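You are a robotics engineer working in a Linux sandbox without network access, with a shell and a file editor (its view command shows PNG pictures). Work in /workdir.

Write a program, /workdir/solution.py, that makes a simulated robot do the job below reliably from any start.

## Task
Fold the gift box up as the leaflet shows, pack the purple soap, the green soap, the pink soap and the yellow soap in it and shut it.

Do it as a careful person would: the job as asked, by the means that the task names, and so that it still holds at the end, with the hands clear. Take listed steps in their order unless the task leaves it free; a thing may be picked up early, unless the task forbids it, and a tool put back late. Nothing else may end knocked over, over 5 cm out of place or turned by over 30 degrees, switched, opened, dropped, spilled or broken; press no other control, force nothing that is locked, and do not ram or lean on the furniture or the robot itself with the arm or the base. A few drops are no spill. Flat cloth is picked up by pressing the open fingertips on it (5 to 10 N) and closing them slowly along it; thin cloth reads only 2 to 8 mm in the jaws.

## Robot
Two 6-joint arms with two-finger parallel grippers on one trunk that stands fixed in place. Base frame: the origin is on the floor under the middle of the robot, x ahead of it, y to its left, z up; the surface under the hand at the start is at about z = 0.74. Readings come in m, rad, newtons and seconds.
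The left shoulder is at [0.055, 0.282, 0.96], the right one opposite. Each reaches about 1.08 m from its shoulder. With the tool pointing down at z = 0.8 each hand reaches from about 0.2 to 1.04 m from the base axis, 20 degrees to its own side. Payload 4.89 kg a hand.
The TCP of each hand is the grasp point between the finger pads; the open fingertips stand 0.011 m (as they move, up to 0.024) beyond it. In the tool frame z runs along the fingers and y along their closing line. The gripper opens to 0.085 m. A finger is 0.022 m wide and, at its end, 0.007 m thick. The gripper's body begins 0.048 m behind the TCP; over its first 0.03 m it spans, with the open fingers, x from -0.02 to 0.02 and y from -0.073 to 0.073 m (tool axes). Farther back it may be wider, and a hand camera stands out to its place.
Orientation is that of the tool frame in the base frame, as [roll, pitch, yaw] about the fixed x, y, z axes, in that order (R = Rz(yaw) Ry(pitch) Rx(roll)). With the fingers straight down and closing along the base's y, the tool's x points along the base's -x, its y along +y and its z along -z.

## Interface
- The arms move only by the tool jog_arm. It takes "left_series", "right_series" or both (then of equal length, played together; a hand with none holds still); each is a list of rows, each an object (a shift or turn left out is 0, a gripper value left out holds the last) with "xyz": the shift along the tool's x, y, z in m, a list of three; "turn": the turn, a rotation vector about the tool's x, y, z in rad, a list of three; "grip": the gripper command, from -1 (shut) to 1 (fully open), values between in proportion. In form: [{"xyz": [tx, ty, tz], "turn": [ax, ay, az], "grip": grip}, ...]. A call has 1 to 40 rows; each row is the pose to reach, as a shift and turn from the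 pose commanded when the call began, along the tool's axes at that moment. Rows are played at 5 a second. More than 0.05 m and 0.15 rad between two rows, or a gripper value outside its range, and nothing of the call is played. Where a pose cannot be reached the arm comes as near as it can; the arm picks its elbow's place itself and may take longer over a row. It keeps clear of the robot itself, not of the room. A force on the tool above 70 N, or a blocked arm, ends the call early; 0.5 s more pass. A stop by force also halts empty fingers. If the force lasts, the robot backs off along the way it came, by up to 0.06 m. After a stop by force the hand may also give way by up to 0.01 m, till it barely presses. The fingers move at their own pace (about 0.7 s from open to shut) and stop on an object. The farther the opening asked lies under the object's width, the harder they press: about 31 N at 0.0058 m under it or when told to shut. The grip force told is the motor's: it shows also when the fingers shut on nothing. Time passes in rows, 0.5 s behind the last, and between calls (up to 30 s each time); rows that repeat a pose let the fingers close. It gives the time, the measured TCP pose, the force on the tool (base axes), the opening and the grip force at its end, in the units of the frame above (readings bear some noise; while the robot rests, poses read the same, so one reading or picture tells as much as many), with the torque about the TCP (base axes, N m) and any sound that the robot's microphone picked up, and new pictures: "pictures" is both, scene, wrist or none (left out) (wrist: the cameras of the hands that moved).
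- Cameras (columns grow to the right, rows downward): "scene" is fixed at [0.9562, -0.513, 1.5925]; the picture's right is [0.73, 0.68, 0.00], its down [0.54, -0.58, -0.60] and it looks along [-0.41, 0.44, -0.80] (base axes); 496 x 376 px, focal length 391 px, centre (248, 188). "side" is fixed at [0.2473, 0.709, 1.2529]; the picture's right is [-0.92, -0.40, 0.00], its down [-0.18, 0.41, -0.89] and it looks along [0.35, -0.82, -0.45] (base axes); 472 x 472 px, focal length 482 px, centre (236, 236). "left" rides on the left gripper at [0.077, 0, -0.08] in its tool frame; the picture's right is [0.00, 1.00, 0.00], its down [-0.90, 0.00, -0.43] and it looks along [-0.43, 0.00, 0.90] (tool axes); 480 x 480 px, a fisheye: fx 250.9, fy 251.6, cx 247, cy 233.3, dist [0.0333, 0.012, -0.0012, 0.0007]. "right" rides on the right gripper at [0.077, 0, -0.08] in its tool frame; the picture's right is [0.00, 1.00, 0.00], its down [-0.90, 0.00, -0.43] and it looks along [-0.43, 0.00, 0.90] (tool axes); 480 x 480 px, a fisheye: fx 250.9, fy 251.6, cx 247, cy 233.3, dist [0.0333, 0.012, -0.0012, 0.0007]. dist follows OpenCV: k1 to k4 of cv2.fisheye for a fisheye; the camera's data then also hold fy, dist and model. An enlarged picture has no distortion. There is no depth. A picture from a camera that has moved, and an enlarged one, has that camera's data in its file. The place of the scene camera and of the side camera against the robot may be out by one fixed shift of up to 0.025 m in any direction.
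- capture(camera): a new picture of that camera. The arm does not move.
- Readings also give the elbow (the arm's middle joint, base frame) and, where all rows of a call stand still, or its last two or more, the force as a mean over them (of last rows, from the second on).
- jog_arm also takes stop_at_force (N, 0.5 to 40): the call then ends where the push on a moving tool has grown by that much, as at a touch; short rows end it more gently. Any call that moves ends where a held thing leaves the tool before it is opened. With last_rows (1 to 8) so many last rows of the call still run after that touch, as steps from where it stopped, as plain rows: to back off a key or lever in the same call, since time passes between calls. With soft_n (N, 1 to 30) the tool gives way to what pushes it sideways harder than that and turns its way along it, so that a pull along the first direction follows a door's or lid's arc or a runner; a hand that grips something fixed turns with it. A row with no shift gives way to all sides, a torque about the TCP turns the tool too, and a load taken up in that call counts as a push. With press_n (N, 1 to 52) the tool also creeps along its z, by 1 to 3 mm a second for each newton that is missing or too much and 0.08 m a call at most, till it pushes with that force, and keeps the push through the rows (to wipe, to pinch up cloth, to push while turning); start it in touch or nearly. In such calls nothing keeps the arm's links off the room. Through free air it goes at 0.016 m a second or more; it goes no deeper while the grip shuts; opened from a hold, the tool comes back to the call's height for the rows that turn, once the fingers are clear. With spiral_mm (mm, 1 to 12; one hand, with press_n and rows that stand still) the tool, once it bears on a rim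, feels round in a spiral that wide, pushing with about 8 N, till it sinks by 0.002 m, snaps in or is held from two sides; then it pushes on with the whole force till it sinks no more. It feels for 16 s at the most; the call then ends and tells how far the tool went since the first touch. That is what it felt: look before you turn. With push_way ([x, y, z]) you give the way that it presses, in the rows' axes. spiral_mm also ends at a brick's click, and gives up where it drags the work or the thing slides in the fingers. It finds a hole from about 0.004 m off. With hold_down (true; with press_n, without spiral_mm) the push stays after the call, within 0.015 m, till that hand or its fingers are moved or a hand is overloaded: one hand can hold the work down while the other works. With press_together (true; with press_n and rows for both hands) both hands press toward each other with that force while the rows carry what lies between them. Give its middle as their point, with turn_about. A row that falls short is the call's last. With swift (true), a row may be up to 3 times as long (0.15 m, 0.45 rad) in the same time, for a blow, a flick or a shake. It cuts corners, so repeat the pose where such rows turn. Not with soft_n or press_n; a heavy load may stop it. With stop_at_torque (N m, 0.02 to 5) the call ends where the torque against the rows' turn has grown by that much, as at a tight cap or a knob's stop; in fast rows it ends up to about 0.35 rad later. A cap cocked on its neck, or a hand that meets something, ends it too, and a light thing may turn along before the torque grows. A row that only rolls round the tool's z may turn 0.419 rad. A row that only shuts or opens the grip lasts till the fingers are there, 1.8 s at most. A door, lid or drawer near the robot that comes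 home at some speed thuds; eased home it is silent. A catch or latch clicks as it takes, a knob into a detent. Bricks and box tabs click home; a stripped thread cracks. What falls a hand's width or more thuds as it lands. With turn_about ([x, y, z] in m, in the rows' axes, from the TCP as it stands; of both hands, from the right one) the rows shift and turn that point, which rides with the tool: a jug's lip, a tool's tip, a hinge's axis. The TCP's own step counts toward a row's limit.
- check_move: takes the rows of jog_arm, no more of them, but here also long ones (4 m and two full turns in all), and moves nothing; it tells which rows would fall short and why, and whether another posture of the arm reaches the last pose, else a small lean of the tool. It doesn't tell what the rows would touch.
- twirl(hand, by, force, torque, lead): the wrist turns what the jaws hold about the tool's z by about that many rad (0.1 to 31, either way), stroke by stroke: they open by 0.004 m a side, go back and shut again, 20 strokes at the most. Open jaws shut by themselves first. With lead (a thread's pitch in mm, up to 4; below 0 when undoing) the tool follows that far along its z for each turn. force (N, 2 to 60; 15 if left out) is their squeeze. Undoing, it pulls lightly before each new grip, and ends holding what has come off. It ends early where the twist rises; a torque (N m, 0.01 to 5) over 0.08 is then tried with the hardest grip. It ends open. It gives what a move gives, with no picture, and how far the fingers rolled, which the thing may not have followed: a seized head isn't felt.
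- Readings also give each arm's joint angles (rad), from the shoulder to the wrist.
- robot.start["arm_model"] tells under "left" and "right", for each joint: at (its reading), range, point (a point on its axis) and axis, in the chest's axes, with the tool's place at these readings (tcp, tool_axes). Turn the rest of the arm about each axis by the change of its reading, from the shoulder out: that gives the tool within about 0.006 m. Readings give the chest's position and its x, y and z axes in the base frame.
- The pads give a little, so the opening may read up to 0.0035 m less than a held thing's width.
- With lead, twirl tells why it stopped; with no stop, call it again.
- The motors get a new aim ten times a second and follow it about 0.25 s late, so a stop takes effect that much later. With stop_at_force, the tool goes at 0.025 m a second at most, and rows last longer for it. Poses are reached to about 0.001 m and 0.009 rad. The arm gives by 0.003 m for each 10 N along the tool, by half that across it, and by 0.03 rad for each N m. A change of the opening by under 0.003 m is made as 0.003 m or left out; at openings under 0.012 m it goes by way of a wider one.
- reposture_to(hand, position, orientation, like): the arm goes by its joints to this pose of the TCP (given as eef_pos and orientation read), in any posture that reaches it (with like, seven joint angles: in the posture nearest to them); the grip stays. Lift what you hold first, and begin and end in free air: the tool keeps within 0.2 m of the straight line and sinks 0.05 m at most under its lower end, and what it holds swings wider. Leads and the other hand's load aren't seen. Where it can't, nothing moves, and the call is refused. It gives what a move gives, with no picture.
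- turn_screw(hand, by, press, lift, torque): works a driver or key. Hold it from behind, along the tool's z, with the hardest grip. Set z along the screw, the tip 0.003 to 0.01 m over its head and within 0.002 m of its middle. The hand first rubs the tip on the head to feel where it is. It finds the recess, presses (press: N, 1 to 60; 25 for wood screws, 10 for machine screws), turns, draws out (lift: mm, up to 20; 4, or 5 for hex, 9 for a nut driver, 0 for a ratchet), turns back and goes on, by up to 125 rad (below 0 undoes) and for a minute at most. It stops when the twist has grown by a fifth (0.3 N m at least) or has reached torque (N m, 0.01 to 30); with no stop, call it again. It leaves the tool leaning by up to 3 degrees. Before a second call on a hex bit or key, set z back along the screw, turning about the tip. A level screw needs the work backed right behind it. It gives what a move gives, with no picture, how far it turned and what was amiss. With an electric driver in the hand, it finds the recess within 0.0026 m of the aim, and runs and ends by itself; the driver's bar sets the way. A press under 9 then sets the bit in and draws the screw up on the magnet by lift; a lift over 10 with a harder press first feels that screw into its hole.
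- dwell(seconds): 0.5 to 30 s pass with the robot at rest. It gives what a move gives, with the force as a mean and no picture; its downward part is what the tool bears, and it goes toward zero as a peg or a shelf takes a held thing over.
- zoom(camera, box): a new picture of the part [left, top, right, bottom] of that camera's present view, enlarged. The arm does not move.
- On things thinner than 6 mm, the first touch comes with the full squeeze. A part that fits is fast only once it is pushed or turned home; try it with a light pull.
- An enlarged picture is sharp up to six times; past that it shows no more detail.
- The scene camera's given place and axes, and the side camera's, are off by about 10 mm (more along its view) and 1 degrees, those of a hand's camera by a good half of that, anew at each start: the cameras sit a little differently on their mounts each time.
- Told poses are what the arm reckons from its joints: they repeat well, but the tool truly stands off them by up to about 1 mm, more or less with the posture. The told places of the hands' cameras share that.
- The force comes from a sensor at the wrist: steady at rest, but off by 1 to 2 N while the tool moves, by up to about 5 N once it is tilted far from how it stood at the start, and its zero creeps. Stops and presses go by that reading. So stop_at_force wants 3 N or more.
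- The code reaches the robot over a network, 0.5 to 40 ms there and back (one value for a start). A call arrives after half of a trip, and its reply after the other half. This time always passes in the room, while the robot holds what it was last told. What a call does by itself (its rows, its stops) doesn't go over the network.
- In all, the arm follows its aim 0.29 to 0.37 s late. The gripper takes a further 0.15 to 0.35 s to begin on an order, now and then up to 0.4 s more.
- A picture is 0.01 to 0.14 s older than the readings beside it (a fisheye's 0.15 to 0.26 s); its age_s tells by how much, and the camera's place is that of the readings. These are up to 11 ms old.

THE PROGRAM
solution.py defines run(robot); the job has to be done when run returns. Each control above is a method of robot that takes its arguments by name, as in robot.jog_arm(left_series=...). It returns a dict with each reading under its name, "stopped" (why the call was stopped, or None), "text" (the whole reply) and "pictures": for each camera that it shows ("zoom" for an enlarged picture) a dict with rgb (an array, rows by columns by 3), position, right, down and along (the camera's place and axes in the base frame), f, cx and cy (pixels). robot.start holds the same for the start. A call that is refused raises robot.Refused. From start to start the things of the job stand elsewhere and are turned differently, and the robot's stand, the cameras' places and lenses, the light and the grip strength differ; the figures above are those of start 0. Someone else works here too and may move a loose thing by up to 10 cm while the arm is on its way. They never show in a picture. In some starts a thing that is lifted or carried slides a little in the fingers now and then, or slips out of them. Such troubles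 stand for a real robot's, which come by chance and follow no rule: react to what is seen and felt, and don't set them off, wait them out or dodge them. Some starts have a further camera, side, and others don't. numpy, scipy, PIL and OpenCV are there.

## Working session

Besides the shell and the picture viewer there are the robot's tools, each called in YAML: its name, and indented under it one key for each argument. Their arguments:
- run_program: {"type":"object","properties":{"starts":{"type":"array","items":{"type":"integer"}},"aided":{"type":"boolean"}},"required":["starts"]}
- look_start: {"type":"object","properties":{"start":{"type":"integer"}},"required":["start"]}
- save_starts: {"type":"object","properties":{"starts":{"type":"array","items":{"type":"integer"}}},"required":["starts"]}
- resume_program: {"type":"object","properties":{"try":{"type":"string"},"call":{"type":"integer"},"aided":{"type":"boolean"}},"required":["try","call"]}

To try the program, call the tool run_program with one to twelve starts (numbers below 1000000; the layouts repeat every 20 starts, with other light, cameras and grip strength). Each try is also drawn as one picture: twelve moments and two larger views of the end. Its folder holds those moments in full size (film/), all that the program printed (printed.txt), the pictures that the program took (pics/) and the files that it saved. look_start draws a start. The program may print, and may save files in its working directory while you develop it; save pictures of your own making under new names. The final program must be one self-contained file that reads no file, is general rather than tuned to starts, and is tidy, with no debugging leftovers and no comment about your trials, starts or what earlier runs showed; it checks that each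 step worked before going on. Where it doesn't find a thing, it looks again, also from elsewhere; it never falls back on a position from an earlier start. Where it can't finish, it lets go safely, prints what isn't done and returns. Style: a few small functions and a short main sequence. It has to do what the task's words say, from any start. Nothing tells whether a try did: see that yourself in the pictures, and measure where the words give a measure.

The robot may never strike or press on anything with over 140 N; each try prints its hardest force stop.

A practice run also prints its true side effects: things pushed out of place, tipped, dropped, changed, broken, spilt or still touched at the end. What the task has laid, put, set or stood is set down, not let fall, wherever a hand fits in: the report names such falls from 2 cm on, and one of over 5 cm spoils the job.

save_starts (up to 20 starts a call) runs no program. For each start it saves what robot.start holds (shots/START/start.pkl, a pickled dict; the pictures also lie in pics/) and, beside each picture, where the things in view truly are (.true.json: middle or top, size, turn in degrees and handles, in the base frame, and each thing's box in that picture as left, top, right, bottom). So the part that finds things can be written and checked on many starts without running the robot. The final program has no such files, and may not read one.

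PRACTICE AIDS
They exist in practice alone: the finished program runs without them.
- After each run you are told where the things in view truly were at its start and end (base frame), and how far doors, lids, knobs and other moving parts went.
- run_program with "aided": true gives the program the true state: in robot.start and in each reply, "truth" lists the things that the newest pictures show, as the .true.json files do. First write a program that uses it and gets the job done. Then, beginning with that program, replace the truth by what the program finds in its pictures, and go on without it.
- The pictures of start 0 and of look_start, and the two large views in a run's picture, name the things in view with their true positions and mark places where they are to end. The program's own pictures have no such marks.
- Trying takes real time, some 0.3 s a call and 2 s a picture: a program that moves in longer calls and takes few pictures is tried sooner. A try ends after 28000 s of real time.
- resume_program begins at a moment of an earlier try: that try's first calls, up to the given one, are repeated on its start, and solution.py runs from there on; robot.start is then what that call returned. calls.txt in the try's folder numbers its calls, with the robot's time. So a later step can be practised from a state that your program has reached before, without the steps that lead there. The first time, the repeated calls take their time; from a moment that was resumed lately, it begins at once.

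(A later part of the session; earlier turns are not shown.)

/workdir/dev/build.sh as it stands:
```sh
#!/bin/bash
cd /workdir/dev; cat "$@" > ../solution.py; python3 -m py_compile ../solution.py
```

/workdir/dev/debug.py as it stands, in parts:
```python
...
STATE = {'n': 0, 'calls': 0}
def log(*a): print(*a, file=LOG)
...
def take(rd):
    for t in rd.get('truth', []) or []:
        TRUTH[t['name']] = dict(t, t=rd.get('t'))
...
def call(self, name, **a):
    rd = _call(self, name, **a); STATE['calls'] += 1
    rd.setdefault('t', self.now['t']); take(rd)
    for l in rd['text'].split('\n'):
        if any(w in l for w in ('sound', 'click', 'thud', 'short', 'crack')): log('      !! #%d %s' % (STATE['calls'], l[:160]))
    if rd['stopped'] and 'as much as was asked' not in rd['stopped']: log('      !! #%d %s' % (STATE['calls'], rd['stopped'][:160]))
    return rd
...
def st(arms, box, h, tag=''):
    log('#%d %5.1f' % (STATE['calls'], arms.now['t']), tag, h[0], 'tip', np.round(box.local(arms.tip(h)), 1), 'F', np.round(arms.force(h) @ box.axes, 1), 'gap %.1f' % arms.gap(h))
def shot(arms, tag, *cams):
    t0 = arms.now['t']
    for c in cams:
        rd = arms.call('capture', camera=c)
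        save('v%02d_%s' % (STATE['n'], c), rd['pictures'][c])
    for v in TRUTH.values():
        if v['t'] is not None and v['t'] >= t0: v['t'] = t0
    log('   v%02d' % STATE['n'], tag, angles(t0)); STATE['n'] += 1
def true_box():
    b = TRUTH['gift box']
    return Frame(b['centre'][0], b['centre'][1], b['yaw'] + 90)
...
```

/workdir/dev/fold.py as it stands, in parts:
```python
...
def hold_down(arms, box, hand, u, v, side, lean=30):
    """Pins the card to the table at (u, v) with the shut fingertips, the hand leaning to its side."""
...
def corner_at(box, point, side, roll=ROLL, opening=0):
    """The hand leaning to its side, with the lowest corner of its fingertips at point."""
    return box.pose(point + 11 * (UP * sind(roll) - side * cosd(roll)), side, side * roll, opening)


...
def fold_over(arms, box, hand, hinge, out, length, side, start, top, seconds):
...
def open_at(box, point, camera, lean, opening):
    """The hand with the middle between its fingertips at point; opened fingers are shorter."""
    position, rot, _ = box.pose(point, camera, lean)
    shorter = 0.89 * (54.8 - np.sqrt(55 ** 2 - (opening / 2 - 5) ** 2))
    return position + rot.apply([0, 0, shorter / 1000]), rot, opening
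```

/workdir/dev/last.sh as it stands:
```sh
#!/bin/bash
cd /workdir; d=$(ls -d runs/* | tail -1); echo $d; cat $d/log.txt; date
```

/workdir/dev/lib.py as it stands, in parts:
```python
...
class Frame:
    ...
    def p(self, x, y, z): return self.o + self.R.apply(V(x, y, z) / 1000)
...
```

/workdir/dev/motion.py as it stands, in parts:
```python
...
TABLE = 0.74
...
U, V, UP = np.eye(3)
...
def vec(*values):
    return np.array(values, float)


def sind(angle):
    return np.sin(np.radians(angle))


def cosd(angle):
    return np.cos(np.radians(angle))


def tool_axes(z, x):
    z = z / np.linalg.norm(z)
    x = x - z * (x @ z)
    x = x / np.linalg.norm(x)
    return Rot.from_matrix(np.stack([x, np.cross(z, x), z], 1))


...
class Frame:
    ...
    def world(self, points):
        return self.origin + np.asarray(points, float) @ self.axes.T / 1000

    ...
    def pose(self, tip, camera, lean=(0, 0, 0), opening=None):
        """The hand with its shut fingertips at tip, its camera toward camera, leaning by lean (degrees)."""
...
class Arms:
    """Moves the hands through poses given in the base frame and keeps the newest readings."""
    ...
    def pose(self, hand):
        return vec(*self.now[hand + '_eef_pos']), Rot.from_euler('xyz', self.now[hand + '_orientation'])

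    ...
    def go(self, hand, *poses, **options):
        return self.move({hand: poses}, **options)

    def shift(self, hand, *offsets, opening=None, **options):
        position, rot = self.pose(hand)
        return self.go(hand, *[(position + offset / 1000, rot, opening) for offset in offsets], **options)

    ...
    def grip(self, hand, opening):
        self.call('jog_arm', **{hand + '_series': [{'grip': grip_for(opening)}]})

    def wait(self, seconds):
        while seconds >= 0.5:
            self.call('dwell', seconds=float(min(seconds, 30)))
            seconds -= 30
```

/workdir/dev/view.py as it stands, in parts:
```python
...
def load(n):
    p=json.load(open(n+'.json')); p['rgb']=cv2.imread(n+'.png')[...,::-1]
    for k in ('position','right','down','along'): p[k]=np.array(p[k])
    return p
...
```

View /workdir/runs/028_start14/film.png

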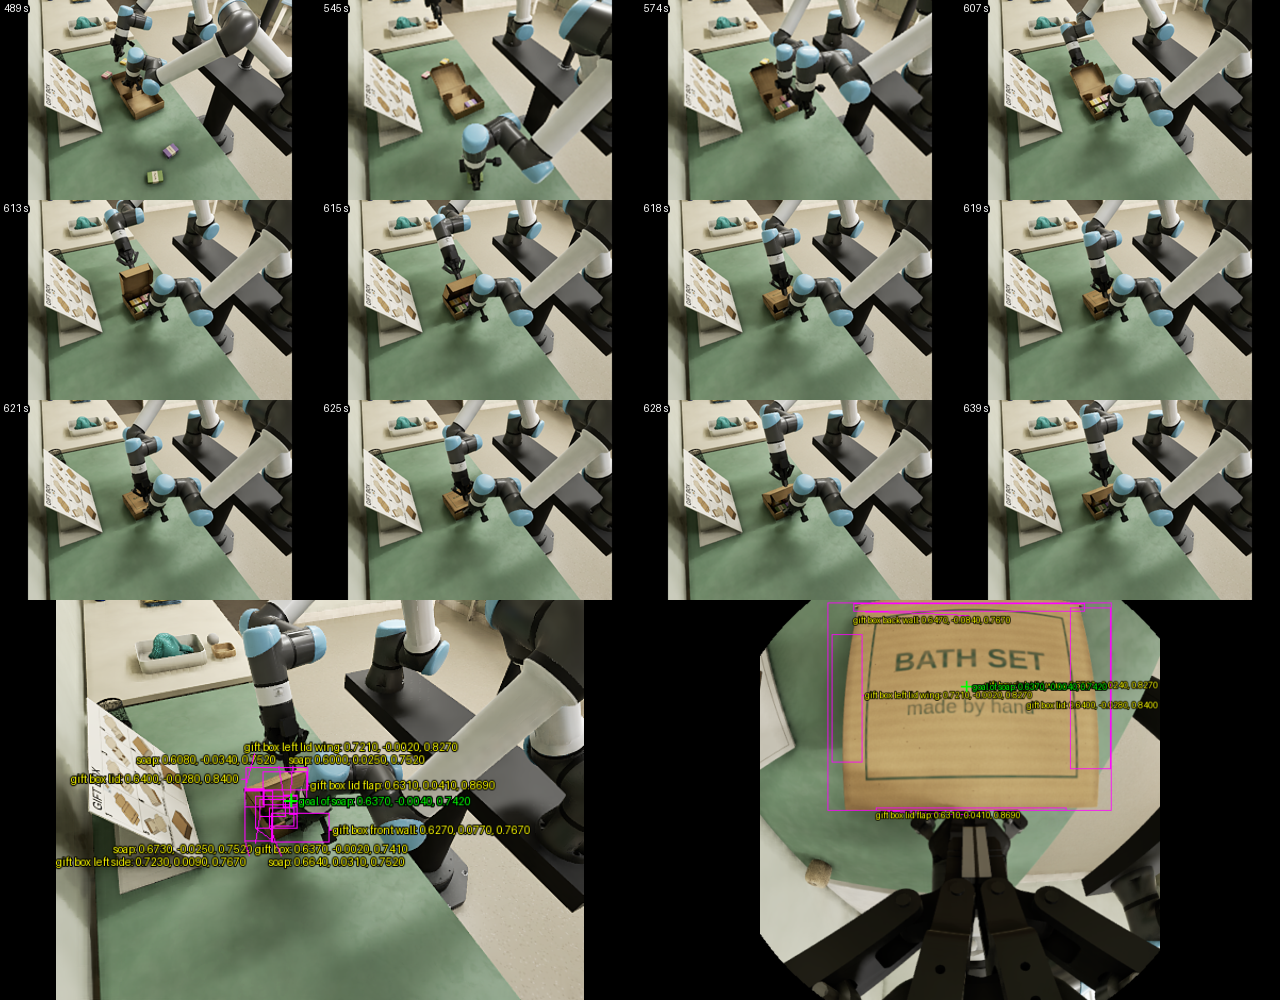

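```bash
cd /workdir
cat > dev/e16.py <<'EOF'

def turned(box, pose, point, degrees):
    turn = Rot.from_rotvec(np.cross(box.axes @ V, UP) * np.radians(degrees))
    pivot = box.world(point)
    return pivot + turn.apply(pose[0] - pivot), turn * pose[1], pose[2]


def ray(angle):
    return vec(0, cosd(angle), sind(angle))


def run(robot):
    arms = Arms(robot); take(robot.start)
    front, back = 'left', 'right'
    shot(arms, 'begin', back); box = true_box()
    hinge = vec(0, 283.6, 0)
    fold_over(arms, box, back, hinge, V, 44, U, 20, 104, 0.5)
    shot(arms, 'flap', back)
    arms.shift(front, UP * 110)
    hold_down(arms, box, front, -35, -10, -V, 28); st(arms, box, front, 'hold')
    def wing(r, opening): return open_at(box, vec(82.5, 215, 22) + r * ray(45), V, V * 45, opening)
    arms.go(back, wing(110, 30), wing(0, 30)); arms.grip(back, 0); st(arms, box, back, 'wing')
    crease = vec(0, 79.5, 0.8)
    arms.go(back, *[turned(box, wing(0, 0), crease, b) for b in np.linspace(0, 89, 16)[1:]], step=15)
    st(arms, box, back, 'raised'); st(arms, box, front, 'raised'); shot(arms, '', front)
    arms.wait(5)
    arms.go(back, *[turned(box, wing(0, 0), crease, b) for b in np.linspace(89, 35, 8)], step=20)
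    arms.grip(back, 30)
    arms.go(back, turned(box, wing(80, 30), crease, 35)); shot(arms, 'let go', front, back)
    arms.shift(front, UP * 120)
    arms.go(back, (vec(0.62, -0.42, 1.05), tool_axes(-UP, vec(-1, 0, 0)), 85))
    soaps = [('left', 0.632, 0.318, -167, 33, -26), ('left', 0.743, 0.394, -17, -33, -26), ('right', 0.761, -0.334, 36, 33, 31), ('right', 0.61, -0.435, -143, -33, 31)]
    for hand, x, y, yaw, u, v in soaps:
        x_axis = vec(cosd(yaw), sind(yaw), 0); x_axis *= -np.sign(x_axis[0])
        def above(z, opening): return vec(x, y, TABLE + (z + 20.5) / 1000), tool_axes(-UP, x_axis), opening
        high = 230 if hand == back else 120
        arms.go(hand, above(high, 70), above(60, 70), above(8, 70)); arms.grip(hand, 0)
        def at(z, opening=None): return box.world(vec(u, v, z + 20.5)), box.pose(UP, U)[1], opening
        arms.go(hand, above(high, None), at(high), at(30))
        arms.go(hand, at(10), step=4); st(arms, box, hand, 'down')
        arms.grip(hand, 48)
        arms.go(hand, at(high)); shot(arms, 'placed', hand); box = true_box()
        if u < 0:
            arms.go(hand, box.pose(vec(0, -200 if hand == front else 330, high), U))
    log('packed at call', STATE['calls'])
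    close(arms, box, front, back)


def close(arms, box, front, back):
    def behind(wall, lid, lean, r=100):
        normal = ray(wall + lid - 90)
        reach = 0.8 + 11 * abs(normal @ ray(-lean))
        return box.pose(vec(0, 79.5, 0.8) + 52.2 * ray(wall) + r * ray(wall + lid) + reach * normal, V, V * lean, 0)
    def on_flap(lid, flap, r=24, lean=22):
        point = vec(0, 79.5, 53) + 151.9 * ray(90 + lid) + r * ray(90 + lid + flap) + 0.8 * ray(lid + flap)
        return box.pose(point - 11 * ray(lean), -V, -V * lean, 0)
    def backstop(v, z): return corner_at(box, vec(0, v + 19, z - 11), V, 30)
    arms.go(front, box.pose(vec(0, -170, 170), -V, -V * 22, 0))
    arms.go(back, box.pose(vec(0, 350, 200), V, V * 30, 0), box.pose(vec(0, 340, 30), V, V * 40, 0), behind(14, 0, 40, 118))
    arms.go(back, *[behind(w, 0, 45, 118 - (w - 14) * 18 / 76) for w in np.linspace(14, 90, 7)], *[behind(90, a, 45) for a in np.linspace(0, 62, 6)], step=15)
    st(arms, box, back, 'swung'); shot(arms, '', 'scene', front)
    arms.go(front, on_flap(62, 0, 50), *[on_flap(62, f) for f in (20, 45, 72)], step=10)
    st(arms, box, front, 'flap'); shot(arms, '', 'scene', back)
    arms.go(back, box.pose(vec(0, 40, 150), V, V * 40, 0), backstop(115, 110), backstop(110, 42), step=25)
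    shot(arms, 'left', back, 'scene')
    arms.go(back, backstop(80.5, 42), step=6)
    st(arms, box, back, 'backstop'); st(arms, box, front, 'flap'); shot(arms, '', 'scene', back)
    for stage in (((63, 90), (64, 105)), ((68, 105), (72, 105)), ((75, 105), (78, 104))):
        arms.go(front, *[on_flap(*s) for s in stage], step=5)
        st(arms, box, front, 'tuck %s' % (stage[-1],)); st(arms, box, back, ''); shot(arms, '', 'scene', front)
    arms.shift(front, box.axes @ vec(0, -20, 3), box.axes @ vec(0, -20, 60), step=8); shot(arms, 'left', 'scene', front)
    def top(z): return box.pose(vec(0, -55, z), -V, -V * 10, 0)
    arms.go(front, top(115), top(56.5), step=10); st(arms, box, front, 'top'); shot(arms, '', 'scene', front)
    arms.wait(10)
    arms.shift(front, UP * 100, step=10); shot(arms, 'free', 'scene', front)
    arms.shift(back, box.axes @ vec(0, 25, 0), box.axes @ vec(0, 25, 100), step=10); shot(arms, 'free', 'scene', 'side', back)
    arms.wait(30); shot(arms, 'later', 'scene', 'side', back)
EOF
dev/build.sh motion.py debug.py fold.py e16.py; sed -n '203,209p' runs/026_start14/calls.txt
```

```text
203 463.6 s jog_arm
204 465.5 s jog_arm
205 469.0 s jog_arm
206 469.9 s jog_arm
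207 469.9 s capture
208 475.0 s jog_arm
209 475.1 s capture
```

resume_program:
  try: "026_start14"
  call: 207
  aided: true

```text
start 14: the program ran to its end; ended at 688 s after 97 calls; force stops 0; side effects: none; picture: runs/029_start14/film.png
truly, at the start (base frame, m): gift box middle [0.63, -0.003, 0.741], turned -175.0 degrees; soap middle [0.632, 0.318, 0.75], turned -167.0 degrees; gift box inside top [0.63, -0.004, 0.742], turned -175.0 degrees; soap middle [0.743, 0.394, 0.75], turned -17.0 degrees; soap middle [0.758, -0.332, 0.75], turned 34.0 degrees; soap middle [0.61, -0.435, 0.75], turned -143.0 degrees; gift box inner wall middle [0.616, 0.158, 0.741], turned to -0.0 degrees (shut 90.0, open 0.0); gift box lid flap middle [0.656, -0.308, 0.741], turned to 0.0 degrees (shut 90.0, open 0.0); gift box wall top middle [0.618, 0.131, 0.741], turned to -0.0 degrees (shut 90.0, open 0.0); gift box front wall middle [0.621, 0.102, 0.741], turned to -0.0 degrees (shut 90.0, open 0.0); gift box right front ear middle [0.509, 0.094, 0.741], turned to -0.0 degrees (shut 90.0, open 0.0); gift box lid middle [0.648, -0.21, 0.741], turned to 0.0 degrees (shut 90.0, open 0.0); gift box right lid wing middle [0.545, -0.222, 0.741], turned to 0.0 degrees (shut 90.0, open 0.0); gift box left front ear middle [0.732, 0.113, 0.741], turned to -0.0 degrees (shut 90.0, open 0.0); gift box left lid wing middle [0.75, -0.205, 0.741], turned to 0.0 degrees (shut 90.0, open 0.0); gift box back wall middle [0.639, -0.108, 0.741], turned to -0.0 degrees (shut 90.0, open 0.0)
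truly, at the end (base frame, m): gift box middle [0.458, 0.454, 0.741], turned -157.0 degrees; soap middle [0.417, 0.465, 0.752], turned -157.0 degrees; gift box inside top [0.458, 0.453, 0.742], turned -157.0 degrees; soap middle [0.77, 0.399, 0.75], turned -62.0 degrees; soap middle [0.443, 0.41, 0.752], turned 23.0 degrees; soap middle [0.595, -0.422, 0.75], turned -96.0 degrees; gift box lid flap middle [0.572, 0.183, 0.781], turned to 53.0 degrees (shut 90.0, open 0.0); gift box left lid wing middle [0.616, 0.294, 0.775], turned to 88.2 degrees (shut 90.0, open 0.0); gift box lid middle [0.538, 0.264, 0.755], turned to -1.3 degrees (shut 90.0, open 0.0); gift box right lid wing middle [0.462, 0.23, 0.775], turned to 87.2 degrees (shut 90.0, open 0.0); gift box back wall middle [0.499, 0.357, 0.744], turned to 7.0 degrees (shut 90.0, open 0.0); gift box left back ear middle [0.541, 0.407, 0.767], turned to 92.2 degrees (shut 90.0, open 0.0); gift box right back ear middle [0.434, 0.362, 0.767], turned to 92.7 degrees (shut 90.0, open 0.0); gift box left side middle [0.537, 0.488, 0.767], turned to 89.5 degrees (shut 90.0, open 0.0); gift box right side middle [0.379, 0.421, 0.767], turned to 89.5 degrees (shut 90.0, open 0.0); gift box wall top middle [0.428, 0.526, 0.793], turned to 92.4 degrees (shut 90.0, open 0.0)
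truly, parts that move: gift box inner wall turns from 90 (shut) to 0 (open) degrees: -0 at the start, -0 to 86.8 on the way, 86.8 at the end; gift box lid flap turns from 90 (shut) to 0 (open) degrees: 0 at the start, 0 to 101.3 on the way, 53 at the end; gift box wall top turns from 90 (shut) to 0 (open) degrees: -0 at the start, -0 to 92.7 on the way, 92.4 at the end; gift box front wall turns from 90 (shut) to 0 (open) degrees: -0 at the start, -0 to 90.6 on the way, 89.5 at the end; gift box right front ear turns from 90 (shut) to 0 (open) degrees: -0 at the start, -0 to 90.6 on the way, 89.6 at the end; gift box lid turns from 90 (shut) to 0 (open) degrees: 0 at the start, -2.2 to 6.3 on the way, -1.3 at the end; gift box right lid wing turns from 90 (shut) to 0 (open) degrees: 0 at the start, 0 to 149.3 on the way, 87.2 at the end; gift box left front ear turns from 90 (shut) to 0 (open) degrees: -0 at the start, -0 to 89.6 on the way, 89.6 at the end
```

```bash
cd /workdir && dev/last.sh
```

```text
runs/029_start14
   v00 begin FW=90 LBE=93 LLW=88 LS=90 flap=24 RBE=93 RLW=87 RS=90 WT=93 | [0.637, -0.005, 0.741] -173.0 t0
#2 473.5 over r tip [-10.4 289.8  26.8] F [-0.6  3.   0.5] gap 0.0
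   v01 over FW=90 LBE=93 LLW=88 LS=90 flap=101 RBE=93 RLW=87 RS=90 WT=93 | [0.637, -0.005, 0.741] -173.0 t0
#4 474.5 held r tip [-10.4 289.8  26.7] F [-0.5  2.5  0.3] gap 0.0
   v02 flap FW=90 LBE=93 LLW=88 LS=90 flap=53 RBE=93 RLW=87 RS=90 WT=93 | [0.637, -0.005, 0.741] -173.0 t0
#10 484.8 hold l tip [-35.6 -10.3   5.8] F [ 5.3 -1.1 25.3] gap 0.0
#12 490.0 wing r tip [ 82.9 215.2  22. ] F [ 0.7 -0.6  2.8] gap 2.1
#13 496.7 raised r tip [ 82.5  60.5 138.8] F [-1.8  3.   1.2] gap 2.1
#13 496.7 raised l tip [-35.9 -10.2   6.1] F [ 3.8  0.2 24.9] gap 0.0
   v03  BW=87 FW=90 LBE=93 LLW=88 LS=90 lid=2 flap=53 RBE=93 RFE=90 RLW=90 RS=90 WT=93 | [0.637, -0.004, 0.741] -173.0 t0
   v04 let go BW=32 FW=90 IW=87 LBE=93 LLW=88 LS=90 lid=-1 flap=53 RBE=93 RFE=90 RLW=87 RS=90 WT=93 | [0.638, -0.004, 0.741] -173.0 t0
#26 525.8 down l tip [ 32.8 -25.6   6.6] F [ 0.1 -0.9  1.2] gap 42.0
   v05 placed BW=32 FW=90 IW=87 LBE=93 LLW=88? LS=90 lid=-1 flap=53? RBE=93 RFE=90 RLW=87 RS=90 WT=93 | [0.637, -0.004, 0.741] -173.0 t0
      !! #32 stopped in row 5 (left hand): the held thing left the tool; the commanded pose is now the measured one
#35 555.1 down l tip [-34.9 -26.   13.8] F [-2.3 -6.  15.5] gap 0.0
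   v06 placed BW=31 FW=90 IW=87 LBE=92 LLW=88? LS=90 lid=-1? flap=53 RBE=93 RFE=90 RLW=87? RS=90 WT=92 | [0.625, -0.089, 0.741] 171.0 t0
#43 572.0 down r tip [33.2 31.3  6.9] F [-0.4  0.5  0.4] gap 42.0
   v07 placed BW=31 FW=90 IW=87 LBE=92 LLW=88? LS=90 lid=-1 flap=53? RBE=93 RFE=90 RLW=87 RS=90 WT=92 | [0.625, -0.089, 0.741] 171.0 t0
      !! #49 stopped in row 5 (right hand): the held thing left the tool; the commanded pose is now the measured one
#52 602.4 down r tip [-33.   31.2   6.4] F [-0.4  0.5  0.3] gap 0.0
   v08 placed BW=7 FW=90? IW=87? LBE=92 LFE=90 LLW=88 LS=90 lid=-2 flap=53 RBE=93 RFE=90? RLW=87 RS=90 WT=92 | [0.558, 0.204, 0.741] -166.0 t0
packed at call 56
#59 621.1 swung r tip [  0.1  -6.  103.5] F [-0.6 -1.1  3.1] gap 0.0
   v09  BW=29 FW=90? IW=87? LBE=92 LFE=90? LLW=88 LS=90 lid=2 flap=53 RBE=93 RFE=90? RLW=87 RS=90 WT=92 | [0.458, 0.454, 0.741] -157.0 t0
#62 624.6 flap l tip [  0.1 -82.8 104.1] F [-0.2 -0.   1.6] gap 0.0
   v10  BW=29 FW=90? IW=87? LBE=92 LFE=90? LLW=88 LS=90 lid=2 flap=53 RBE=93 RFE=90? RLW=87 RS=90 WT=92 | [0.458, 0.454, 0.741] -157.0 t0
   v11 left BW=7 FW=90? IW=87? LBE=92 LFE=90? LLW=88 LS=90 lid=-1 flap=53 RBE=93 RFE=90? RLW=87 RS=90 WT=92 | [0.458, 0.454, 0.741] -157.0 t0
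#68 629.2 backstop r tip [ 0.  89.3 36.3] F [-0.8 -0.5  1.9] gap 0.0
#68 629.2 flap l tip [  0.2 -82.9 104.1] F [-0.6  0.2  1.8] gap 0.0
   v12  BW=7 FW=90? IW=87? LBE=92 LFE=90? LLW=88 LS=90 lid=-1 flap=53 RBE=93 RFE=90? RLW=87 RS=90 WT=92 | [0.458, 0.454, 0.741] -157.0 t0
#71 630.8 tuck (64, 105) l tip [ -0.4 -72.7  92.2] F [ 0.3 -0.4  1.2] gap 0.0
#71 630.8  r tip [ 0.1 89.6 36.2] F [-0.2 -0.6  1.7] gap 0.0
   v13  BW=7 FW=90? IW=87? LBE=92 LFE=90? LLW=88 LS=90 lid=-1 flap=53 RBE=93 RFE=90? RLW=87 RS=90 WT=92 | [0.458, 0.454, 0.741] -157.0 t0
#74 632.9 tuck (72, 105) l tip [  0.4 -76.1  71.8] F [ 0.  -0.4  1.7] gap 0.0
#74 632.9  r tip [ 0.1 89.5 36.2] F [-0.7 -0.8  1.6] gap 0.0
   v14  BW=7 FW=90? IW=87? LBE=92 LFE=90? LLW=88 LS=90 lid=-1 flap=53 RBE=93 RFE=90? RLW=87 RS=90 WT=92 | [0.458, 0.454, 0.741] -157.0 t0
#77 634.6 tuck (78, 104) l tip [ -0.3 -79.6  56.3] F [ 0.1 -0.1  1.4] gap 0.0
#77 634.6  r tip [ 0.1 89.5 36.2] F [-0.6 -0.5  1.9] gap 0.0
   v15  BW=7 FW=90? IW=87? LBE=92 LFE=90? LLW=88 LS=90 lid=-1 flap=53 RBE=93 RFE=90? RLW=87 RS=90 WT=92 | [0.458, 0.454, 0.741] -157.0 t0
   v16 left BW=7 FW=90? IW=87? LBE=92 LFE=90? LLW=88 LS=90 lid=-1 flap=53 RBE=93 RFE=90? RLW=87 RS=90 WT=92 | [0.458, 0.454, 0.741] -157.0 t0
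#83 640.6 top l tip [  0.3 -55.   56.7] F [-0.3 -0.1  0.3] gap 0.0
   v17  BW=7 FW=90? IW=87? LBE=92 LFE=90? LLW=88 LS=90 lid=-1 flap=53 RBE=93 RFE=90? RLW=87 RS=90 WT=92 | [0.458, 0.454, 0.741] -157.0 t0
   v18 free BW=7 FW=90? IW=87? LBE=92 LFE=90? LLW=88 LS=90 lid=-1 flap=53 RBE=93 RFE=90? RLW=87 RS=90 WT=92 | [0.458, 0.454, 0.741] -157.0 t0
   v19 free BW=7 FW=90? IW=87? LBE=92 LFE=90? LLW=88 LS=90 lid=-1 flap=53 RBE=93 RFE=90? RLW=87 RS=90 WT=92 | [0.458, 0.454, 0.741] -157.0 t0
   v20 later BW=7 FW=90? IW=87? LBE=92 LFE=90? LLW=88 LS=90 lid=-1 flap=53 RBE=93 RFE=90? RLW=87 RS=90 WT=92 | [0.458, 0.454, 0.741] -157.0 t0
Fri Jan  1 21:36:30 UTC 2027
```

```bash
cd /workdir
python3 - <<'EOF'
s=open('/workdir/dev/e16.py').read()
a=s.index("    hinge = vec(0, 283.6, 0)"); b=s.index("    soaps = [")
s=s[:a]+s[b:]
a=s.index("        x_axis = vec(cosd(yaw)"); b=s.index("        arms.go(hand, at(10), step=4)")
s=s[:a]+'''        high = 230 if hand == back else 120
        def at(z, opening=None): return box.world(vec(u, v, z + 20.5)), box.pose(UP, U)[1], opening
        def above(z, opening):
            x_axis = vec(cosd(yaw), sind(yaw), 0); x_axis *= -np.sign(x_axis[0])
            return vec(x, y, TABLE + (z + 20.5) / 1000), tool_axes(-UP, x_axis), opening
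        for attempt in range(4):
            for z in (high, 70):
                arms.go(hand, above(z, 70))
                seen = [t for t in arms.call('capture', camera=hand)['truth'] if t['name'] == 'soap']
                t = min(seen, key=lambda t: np.hypot(t['centre'][0] - x, t['centre'][1] - y))
                x, y, yaw = t['centre'][0], t['centre'][1], t['yaw']; log('soap', z, t)
            arms.go(hand, above(70, 70), above(8, 70)); arms.grip(hand, 0); st(arms, box, hand, 'grip'); log(arms.now[hand + '_grasp_force'])
            if not arms.go(hand, above(high, None), at(high), at(30)):
                break
            st(arms, box, hand, 'lost'); log(arms.now['text'])
            arms.shift(hand, UP * 60)
'''+s[b:]
open('/workdir/dev/e17.py','w').write(s)
EOF
dev/build.sh motion.py debug.py fold.py e17.py; sed -n '226,242p' runs/029_start14/calls.txt
```

```text
226 509.2 s capture
227 509.2 s capture
228 510.7 s jog_arm
229 514.2 s jog_arm
230 518.3 s jog_arm
231 520.4 s jog_arm
232 523.9 s jog_arm
233 525.8 s jog_arm
234 527.1 s jog_arm
235 528.4 s jog_arm
236 528.4 s capture
237 532.1 s jog_arm
238 534.5 s jog_arm
239 536.1 s jog_arm
240 544.8 s jog_arm
241 553.4 s jog_arm
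242 555.1 s jog_arm
```

resume_program:
  try: "029_start14"
  call: 229
  aided: true

```text
start 14: the program ran to its end; ended at 679 s after 96 calls; force stops 0; side effects: none; picture: runs/030_start14/film.png
truly, at the start (base frame, m): gift box middle [0.63, -0.003, 0.741], turned -175.0 degrees; soap middle [0.632, 0.318, 0.75], turned -167.0 degrees; gift box inside top [0.63, -0.004, 0.742], turned -175.0 degrees; soap middle [0.743, 0.394, 0.75], turned -17.0 degrees; soap middle [0.758, -0.332, 0.75], turned 34.0 degrees; soap middle [0.61, -0.435, 0.75], turned -143.0 degrees; gift box inner wall middle [0.616, 0.158, 0.741], turned to -0.0 degrees (shut 90.0, open 0.0); gift box lid flap middle [0.656, -0.308, 0.741], turned to 0.0 degrees (shut 90.0, open 0.0); gift box wall top middle [0.618, 0.131, 0.741], turned to -0.0 degrees (shut 90.0, open 0.0); gift box front wall middle [0.621, 0.102, 0.741], turned to -0.0 degrees (shut 90.0, open 0.0); gift box right front ear middle [0.509, 0.094, 0.741], turned to -0.0 degrees (shut 90.0, open 0.0); gift box lid middle [0.648, -0.21, 0.741], turned to 0.0 degrees (shut 90.0, open 0.0); gift box right lid wing middle [0.545, -0.222, 0.741], turned to 0.0 degrees (shut 90.0, open 0.0); gift box left front ear middle [0.732, 0.113, 0.741], turned to -0.0 degrees (shut 90.0, open 0.0); gift box left lid wing middle [0.75, -0.205, 0.741], turned to 0.0 degrees (shut 90.0, open 0.0); gift box back wall middle [0.639, -0.108, 0.741], turned to -0.0 degrees (shut 90.0, open 0.0)
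truly, at the end (base frame, m): gift box wall top middle [0.628, 0.075, 0.793], turned to 92.6 degrees (shut 90.0, open 0.0); gift box back wall middle [0.646, -0.082, 0.767], turned to 87.7 degrees (shut 90.0, open 0.0); gift box lid middle [0.638, -0.008, 0.794], turned to 91.6 degrees (shut 90.0, open 0.0); gift box lid flap middle [0.629, 0.068, 0.773], turned to 88.1 degrees (shut 90.0, open 0.0); gift box front wall middle [0.628, 0.077, 0.767], turned to 89.5 degrees (shut 90.0, open 0.0); gift box right lid wing middle [0.554, -0.014, 0.773], turned to 88.0 degrees (shut 90.0, open 0.0); gift box left lid wing middle [0.72, 0.006, 0.773], turned to 88.3 degrees (shut 90.0, open 0.0); gift box right side middle [0.551, -0.012, 0.767], turned to 89.5 degrees (shut 90.0, open 0.0); gift box left side middle [0.722, 0.008, 0.767], turned to 89.5 degrees (shut 90.0, open 0.0); leaflet middle [0.98, -0.12, 0.873], turned -91.0 degrees
truly, parts that move: gift box inner wall turns from 90 (shut) to 0 (open) degrees: -0 at the start, -0 to 86.6 on the way, 86.6 at the end; gift box lid flap turns from 90 (shut) to 0 (open) degrees: 0 at the start, 0 to 105.7 on the way, 88.1 at the end; gift box wall top turns from 90 (shut) to 0 (open) degrees: -0 at the start, -0 to 92.6 on the way, 92.6 at the end; gift box front wall turns from 90 (shut) to 0 (open) degrees: -0 at the start, -0 to 89.5 on the way, 89.5 at the end; gift box right front ear turns from 90 (shut) to 0 (open) degrees: -0 at the start, -0 to 89.6 on the way, 89.6 at the end; gift box lid turns from 90 (shut) to 0 (open) degrees: 0 at the start, -1 to 91.6 on the way, 91.6 at the end; gift box right lid wing turns from 90 (shut) to 0 (open) degrees: 0 at the start, 0 to 90.2 on the way, 88 at the end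; gift box left front ear turns from 90 (shut) to 0 (open) degrees: -0 at the start, -0 to 89.6 on the way, 89.6 at the end
```

```bash
cd /workdir && dev/last.sh
```

```text
runs/030_start14
   v00 begin BW=32 FW=90 IW=87 LBE=93 LFE=90 LLW=88 LS=90 lid=-1 RBE=93 RLW=87 RS=90 WT=93 | [0.637, -0.004, 0.741] -173.0 t0
soap 120 {'name': 'soap', 'centre': [0.632, 0.318, 0.75], 'size': [0.062, 0.042, 0.02], 'yaw': -167.0, 'tilt': 0, 'foot_top_z': [0.74, 0.76]}
soap 70 {'name': 'soap', 'centre': [0.632, 0.318, 0.75], 'size': [0.062, 0.042, 0.02], 'yaw': -167.0, 'tilt': 0, 'foot_top_z': [0.74, 0.76]}
#7 522.1 grip l tip [ -33.7 -320.3    4.4] F [-1.4 -0.3  0.4] gap 42.0
43.2
#9 527.5 down l tip [ 32.8 -26.    6.8] F [-0.2 -0.6 -0.4] gap 42.0
   v01 placed BW=32 FW=90 IW=87 LBE=93 LFE=90 LLW=88? LS=90 lid=-1? flap=53? RBE=93 RLW=87 RS=90 WT=93 | [0.637, -0.003, 0.741] -173.0 t0
soap 120 {'name': 'soap', 'centre': [0.743, 0.394, 0.75], 'size': [0.062, 0.042, 0.02], 'yaw': -17.0, 'tilt': 0, 'foot_top_z': [0.74, 0.76]}
soap 70 {'name': 'soap', 'centre': [0.743, 0.394, 0.75], 'size': [0.062, 0.042, 0.02], 'yaw': -17.0, 'tilt': 0, 'foot_top_z': [0.74, 0.76]}
#18 538.9 grip l tip [-153.9 -381.3    4.6] F [ 0.2 -0.   0.1] gap 42.0
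43.6
      !! #19 stopped in row 5 (left hand): the held thing left the tool; the commanded pose is now the measured one
#19 540.4 lost l tip [-141.2 -344.4  116.5] F [-0.2 -0.3 -0.3] gap 0.0
t: 540.4
left_eef_pos: [0.7351, 0.3561, 0.8805]
left_orientation: [-3.141, 0.005, 2.891]
left_contact_force: [0.2, 0.3, -0.3]
left_wrist_torque: [-0.04, 0.03, -0.01]
left_finger_gap: 0.0
left_grasp_force: 23.9
left_joint angles: [-0.105, 0.559, 0.0, 1.541, 2.105, 1.569, -0.356]
left_elbow: [0.2852, 0.4369, 1.3199]
right_eef_pos: [0.6205, -0.4208, 1.0494]
right_orientation: [-3.14, 0.005, -3.138]
right_contact_force: [0.5, -0.4, -0.5]
right_wrist_torque: [0.03, 0.07, 0.0]
right_finger_gap: 0.0851
right_grasp_force: 0.2
right_joint angles: [-0.243, 0.145, 0.0, 1.656, 1.806, 1.573, -0.246]
right_elbow: [0.121, -0.428, 1.381]
left joints allow a turn about the tool's z of: [2.618, -3.316]
chest position: [-0.0001, -0.0002, 0.96]
chest axes: [[1.0, 0.0, 0.0], [0.0, 1.0, 0.0001], [0.0, -0.0001, 1.0]]
stopped in row 5 (left hand): the held thing left the tool; the commanded pose is now the measured one
soap 120 {'name': 'soap', 'centre': [0.732, 0.389, 0.75], 'size': [0.062, 0.042, 0.02], 'yaw': -43.0, 'tilt': 0, 'foot_top_z': [0.74, 0.76]}
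soap 70 {'name': 'soap', 'centre': [0.732, 0.389, 0.75], 'size': [0.062, 0.042, 0.02], 'yaw': -43.0, 'tilt': 0, 'foot_top_z': [0.74, 0.76]}
#26 547.8 grip l tip [-142.1 -377.4    4.2] F [-0.6 -0.6  0.9] gap 42.0
43.3
#28 553.3 down l tip [-32.8 -25.5  10.6] F [ 0.2 -0.2  7.4] gap 42.0
   v02 placed BW=32 FW=90 IW=87 LBE=93 LFE=90 LLW=88 LS=90 lid=-1? flap=53? RBE=93 RLW=87? RS=90 WT=93 | [0.637, -0.003, 0.741] -173.0 t0
soap 230 {'name': 'soap', 'centre': [0.761, -0.334, 0.75], 'size': [0.062, 0.042, 0.02], 'yaw': 36.0, 'tilt': 0, 'foot_top_z': [0.74, 0.76]}
soap 70 {'name': 'soap', 'centre': [0.761, -0.334, 0.75], 'size': [0.062, 0.042, 0.02], 'yaw': 36.0, 'tilt': 0, 'foot_top_z': [0.74, 0.76]}
#38 565.7 grip r tip [-83.3 343.6   5.4] F [-0.4  0.7  0.1] gap 42.0
43.6
#40 572.1 down r tip [33.  30.2  7.1] F [-0.6  0.1  1.6] gap 42.0
   v03 placed BW=32 FW=90 IW=87 LBE=93 LFE=90? LLW=88? LS=90 lid=-1 flap=53? RBE=93 RFE=90? RLW=87 RS=90 WT=93 | [0.637, -0.003, 0.741] -173.0 t0
soap 230 {'name': 'soap', 'centre': [0.61, -0.435, 0.75], 'size': [0.062, 0.042, 0.02], 'yaw': -143.0, 'tilt': 0, 'foot_top_z': [0.74, 0.76]}
soap 70 {'name': 'soap', 'centre': [0.61, -0.435, 0.75], 'size': [0.062, 0.042, 0.02], 'yaw': -143.0, 'tilt': 0, 'foot_top_z': [0.74, 0.76]}
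#49 583.2 grip r tip [ 79.7 425.5   3.9] F [-0.8 -0.   0. ] gap 42.0
43.0
#51 590.1 down r tip [-32.7  31.2   6.3] F [-0.2  0.2 -0.5] gap 42.0
   v04 placed BW=32 FW=90 IW=87 LBE=93 LFE=90? LLW=88 LS=90 lid=-1 flap=53? RBE=93 RFE=90? RLW=87? RS=90 WT=93 | [0.637, -0.003, 0.741] -173.0 t0
packed at call 55
#58 612.4 swung r tip [  0.6  -6.5 103.8] F [ 0.1 -0.8  3.6] gap 0.0
   v05  BW=90 FW=90? IW=87 LBE=93? LFE=90? LLW=88 LS=90 lid=61 flap=53 RBE=93 RFE=90? RLW=88 RS=90 WT=93 | [0.637, -0.003, 0.741] -173.0 t0
#61 616.0 flap l tip [  0.3 -82.9 104.4] F [ 0.  -0.8  2.1] gap 0.0
   v06  BW=87 FW=90 IW=87 LBE=93? LFE=90? LLW=88 LS=90 lid=66 flap=62 RBE=93 RFE=90? RLW=88 RS=90 WT=93 | [0.637, -0.003, 0.741] -173.0 t0
   v07 left BW=87 FW=90 IW=87? LBE=93 LFE=90? LLW=88 LS=90 lid=66 flap=62 RBE=93 RFE=90? RLW=88 RS=90? WT=93 | [0.637, -0.003, 0.741] -173.0 t0
#67 620.5 backstop r tip [ 0.9 90.  36.5] F [-0.4  1.   1.7] gap 0.0
#67 620.5 flap l tip [  0.3 -83.1 104.5] F [-0.2 -1.1  2.3] gap 0.0
   v08  BW=90 FW=90 IW=87? LBE=93 LFE=90? LLW=88 LS=90? lid=62 flap=69 RBE=93 RFE=90? RLW=88 RS=90 WT=93 | [0.637, -0.003, 0.741] -173.0 t0
#70 622.1 tuck (64, 105) l tip [ -0.3 -72.1  92.1] F [ 0.4 -2.2  1.9] gap 0.0
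#70 622.1  r tip [ 0.8 90.2 36.6] F [-0.3  1.8  1.5] gap 0.0
   v09  BW=90 FW=90 IW=87? LBE=93 LFE=90? LLW=88 LS=90? lid=65 flap=106 RBE=93 RFE=90? RLW=88 RS=90 WT=93 | [0.637, -0.003, 0.741] -173.0 t0
#73 624.1 tuck (72, 105) l tip [ -0.3 -77.7  72. ] F [ 0.4 -1.4  1.3] gap 0.0
#73 624.1  r tip [ 0.8 90.  36.6] F [0.  1.1 1.4] gap 0.0
   v10  BW=90 FW=90 IW=87? LBE=93 LFE=90? LLW=88 LS=90? lid=72 flap=105 RBE=93 RFE=90? RLW=88 RS=90 WT=93 | [0.637, -0.003, 0.741] -173.0 t0
#76 625.7 tuck (78, 104) l tip [  0.4 -79.2  55.8] F [ 0.6 -1.6  1.6] gap 0.0
#76 625.7  r tip [ 0.8 90.  36.6] F [-0.3  1.1  1.3] gap 0.0
   v11  BW=90 FW=90 IW=87? LBE=93 LFE=90? LLW=88 LS=90 lid=78 flap=104 RBE=93 RFE=90? RLW=88 RS=90 WT=93 | [0.637, -0.003, 0.741] -173.0 t0
   v12 left BW=90 FW=90 IW=87? LBE=93 LFE=90? LLW=88 LS=90 lid=78 flap=97 RBE=93 RFE=90? RLW=88 RS=90 WT=93 | [0.637, -0.002, 0.741] -173.0 t0
#82 631.6 top l tip [ -0.1 -54.8  56.8] F [0.3 0.1 0.7] gap 0.0
   v13  BW=89 FW=90 IW=87 LBE=93 LFE=90? LLW=88 LS=90 lid=90 flap=90 RBE=93 RFE=90? RLW=88 RS=90 WT=93 | [0.637, -0.002, 0.741] -173.0 t0
   v14 free BW=89 FW=90 IW=87 LBE=93 LFE=90? LLW=88 LS=90 lid=90 flap=90 RBE=93 RFE=90? RLW=88 RS=90 WT=93 | [0.637, -0.002, 0.741] -173.0 t0
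   v15 free BW=88 FW=90 IW=87? LBE=90 LFE=90? LLW=88 LS=90 lid=92 flap=88 RBE=90 RFE=90? RLW=88 RS=90 WT=93 | [0.637, -0.002, 0.741] -173.0 t0
   v16 later BW=88 FW=90 IW=87? LBE=90? LFE=90? LLW=88 LS=90 lid=92 flap=88 RBE=90? RFE=90? RLW=88 RS=90 WT=93 | [0.637, -0.002, 0.741] -173.0 t0
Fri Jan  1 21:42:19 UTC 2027
```

View /workdir/runs/030_start14/film.png

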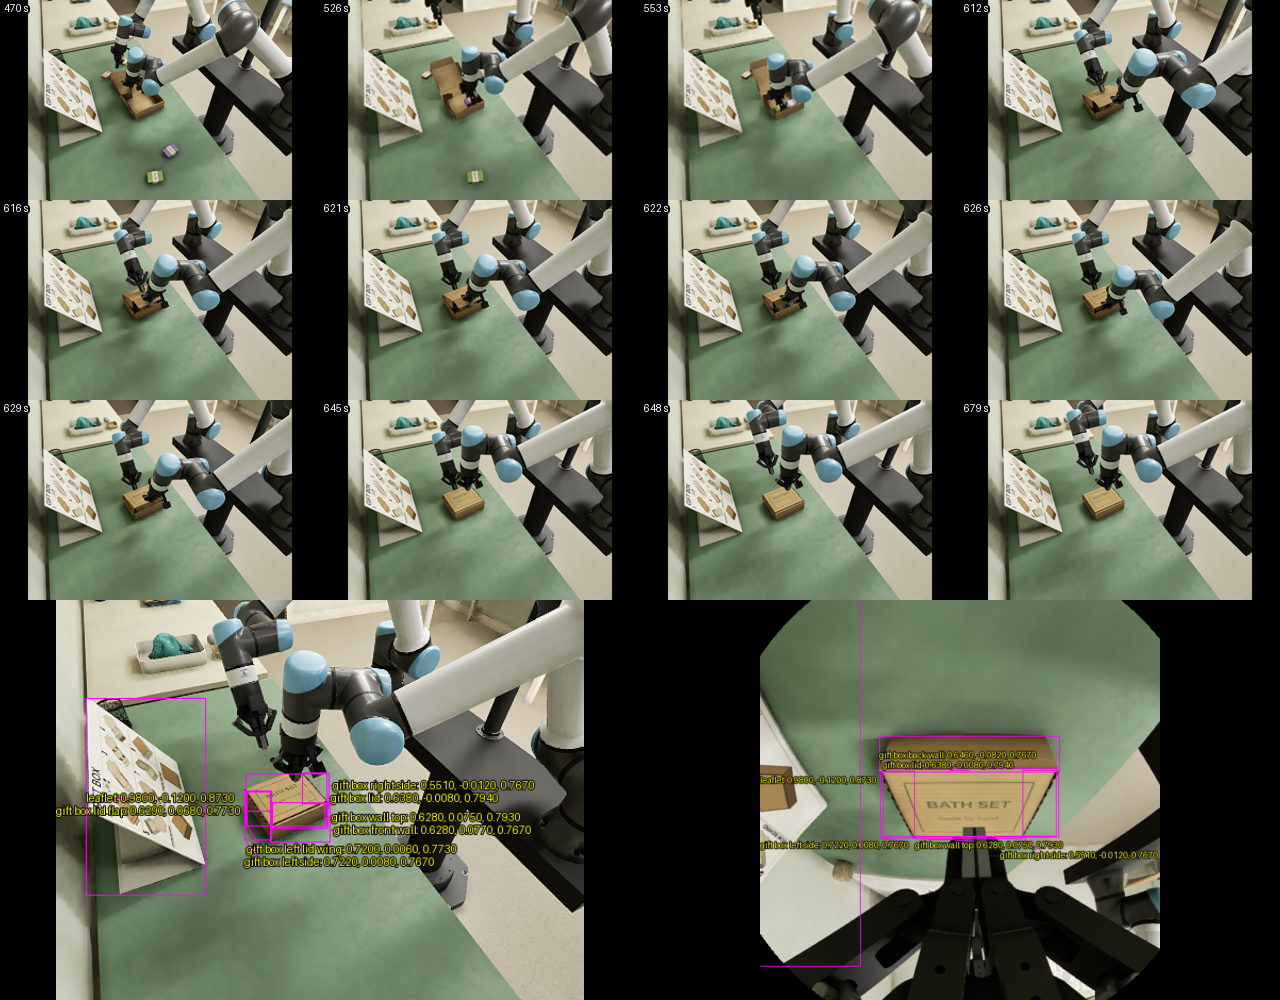

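```bash
cd /workdir
cat runs/030_start14/printed.txt | head
```

```text
(no output)
```

```bash
cd /workdir && cat dev/base.py dev/truth.py | head -80; python3 - <<'EOF'
import json,glob
for s in range(20):
    T={}
    soaps=set()
    for f in glob.glob(f'shots/{s}/pics/*.true.json'):
        for t in json.load(open(f))['things']:
            if t['name']=='soap': soaps.add((t['centre'][0],t['centre'][1],t['centre'][2]))
            elif not t['name'].startswith('gift box '): T[t['name']]=(t.get('centre') or t.get('top'),t.get('yaw'))
    print(s,{k:(v[0][:2],v[1]) for k,v in T.items()},sorted(soaps,key=lambda p:p[1]))
EOF
```

```text
import numpy as np, cv2
from scipy.spatial.transform import Rotation as Rot, Slerp

def save(name, pic):
    cv2.imwrite(name + '.png', pic['rgb'][..., ::-1])
    import json
    json.dump({k: (v.tolist() if hasattr(v, 'tolist') else v) for k, v in pic.items() if k != 'rgb'}, open(name + '.json', 'w'))

def pose(rd, h):
    return np.array(rd[h + '_eef_pos']), Rot.from_euler('xyz', rd[h + '_orientation'])

def goto(robot, rd, h, p, R, grip=None, **kw):
    p0, R0 = pose(rd, h)
    d = R0.inv().apply(np.array(p) - p0); w = (R0.inv() * R).as_rotvec()
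    n = int(max(np.linalg.norm(d) / 0.045, np.linalg.norm(w) / 0.14)) + 1
    rows = [dict(xyz=list(d * (i + 1) / n), turn=list(w * (i + 1) / n)) for i in range(n)]
    if grip is not None:
        for r in rows: r['grip'] = grip
    return robot.jog_arm(**{h + '_series': rows}, **kw)
DOWN = Rot.from_euler('xyz', [np.pi, 0, np.pi])

def project(pic, P):
    P = np.atleast_2d(P) - np.array(pic['position'])
    x, y, z = P @ np.array(pic['right']), P @ np.array(pic['down']), P @ np.array(pic['along'])
    if pic.get('model') == 'fisheye':
        r = np.hypot(x, y) + 1e-12
        th = np.arctan2(r, z); k = pic['dist']
        td = th * (1 + k[0] * th**2 + k[1] * th**4 + k[2] * th**6 + k[3] * th**8)
        return np.stack([pic['cx'] + pic['f'] * td * x / r, pic['cy'] + pic['fy'] * td * y / r], -1)
    return np.stack([pic['cx'] + pic['f'] * x / z, pic['cy'] + pic['f'] * y / z], -1)
import json,glob
def things(s):
    out={}
    for c in ['scene','left','right','side']:
        try: d=json.load(open(f'/workdir/shots/{s}/pics/000_{c}.true.json'))
        except: continue
        for t in d['things']:
            k=t['name']
            if k=='soap': k='soap%s'%t['centre']
            out.setdefault(k,t)
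    return out
if __name__=='__main__':
    for s in range(20):
        T=things(s)
        print(s, 'box',T['gift box']['centre'],T['gift box']['size'],T['gift box']['yaw'],'inside',T['gift box inside']['size'])
        for k,t in T.items():
            if k.startswith('soap'): print('    ',t['centre'],t['size'],t['yaw'],t['tilt'])
        print('    ',[k for k in T if not k.startswith('soap') and not k.startswith('gift box')], len([k for k in T if k.startswith('gift')]))
0 {'gift box': ([0.705, 0.029], 169.0)} [(0.524, -0.423, 0.75), (0.685, -0.409, 0.75), (0.741, 0.244, 0.751), (0.641, 0.303, 0.75)]
1 {'gift box': ([0.516, 0.111], 150.0)} [(0.457, -0.368, 0.75), (0.696, -0.231, 0.75), (0.54, 0.403, 0.75), (0.635, 0.443, 0.75)]
2 {'gift box': ([0.687, 0.162], -166.0)} [(0.797, -0.396, 0.75), (0.747, -0.23, 0.75), (0.913, 0.336, 0.75), (0.845, 0.423, 0.75)]
3 {'gift box': ([0.588, 0.044], 147.0)} [(0.608, -0.473, 0.75), (0.678, -0.387, 0.75), (0.5, 0.293, 0.75), (0.624, 0.39, 0.75)]
4 {'gift box': ([0.643, -0.042], -142.0)} [(0.779, -0.384, 0.75), (0.885, -0.234, 0.752), (0.728, 0.287, 0.75), (0.857, 0.291, 0.75)]
5 {'gift box': ([0.601, 0.114], -173.0)} [(0.727, -0.472, 0.75), (0.616, -0.363, 0.75), (0.574, 0.324, 0.751), (0.626, 0.455, 0.75)]
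6 {'gift box': ([0.525, -0.095], -146.0)} [(0.583, -0.522, 0.75), (0.401, -0.365, 0.75), (0.632, 0.165, 0.75), (0.438, 0.219, 0.75)]
7 {'gift box': ([0.776, 0.008], 155.0)} [(0.66, -0.393, 0.75), (0.923, -0.217, 0.75), (0.853, 0.262, 0.75), (0.703, 0.307, 0.75)]
8 {'gift box': ([0.706, 0.11], 153.0)} [(0.735, -0.404, 0.75), (0.673, -0.303, 0.75), (0.798, 0.413, 0.75), (0.613, 0.416, 0.75)]
9 {'gift box': ([0.747, 0.013], 153.0)} [(0.764, -0.494, 0.75), (0.744, -0.386, 0.75), (0.866, 0.205, 0.75), (0.61, 0.43, 0.75)]
10 {'gift box': ([0.719, 0.068], -170.0)} [(0.792, -0.398, 0.75), (0.623, -0.32, 0.75), (0.915, 0.146, 0.75), (0.824, 0.313, 0.75)]
11 {'gift box': ([0.714, 0.169], 142.0)} [(0.788, -0.235, 0.75), (0.62, -0.23, 0.75), (0.81, 0.367, 0.75), (0.549, 0.446, 0.75)]
12 {'gift box': ([0.615, 0.032], 166.0)} [(0.722, -0.523, 0.75), (0.71, -0.399, 0.75), (0.531, 0.218, 0.751), (0.751, 0.37, 0.75)]
13 {'gift box': ([0.53, 0.02], 54.0)} [(0.691, -0.404, 0.75), (0.469, -0.269, 0.75), (0.717, 0.227, 0.75), (0.52, 0.468, 0.75)]
14 {'gift box': ([0.63, -0.003], -175.0)} [(0.61, -0.435, 0.75), (0.758, -0.332, 0.75), (0.632, 0.318, 0.75), (0.743, 0.394, 0.75)]
15 {'gift box': ([0.595, 0.001], -167.0)} [(0.581, -0.393, 0.75), (0.658, -0.311, 0.752), (0.778, 0.054, 0.75), (0.55, 0.369, 0.75)]
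16 {'gift box': ([0.737, -0.055], 4.0)} [(0.718, -0.386, 0.75), (0.869, -0.374, 0.75), (0.758, 0.335, 0.75), (0.558, 0.41, 0.75)]
17 {'gift box': ([0.682, 0.038], -176.0)} [(0.835, -0.405, 0.75), (0.651, -0.331, 0.75), (0.871, 0.331, 0.75), (0.766, 0.335, 0.75)]
18 {'gift box': ([0.587, 0.145], -173.0)} [(0.662, -0.225, 0.75), (0.568, -0.213, 0.751), (0.743, 0.437, 0.75), (0.678, 0.51, 0.75)]
19 {'gift box': ([0.615, 0.002], -150.0)} [(0.598, -0.282, 0.751), (0.703, -0.265, 0.752), (0.607, 0.427, 0.75), (0.709, 0.503, 0.75)]
```

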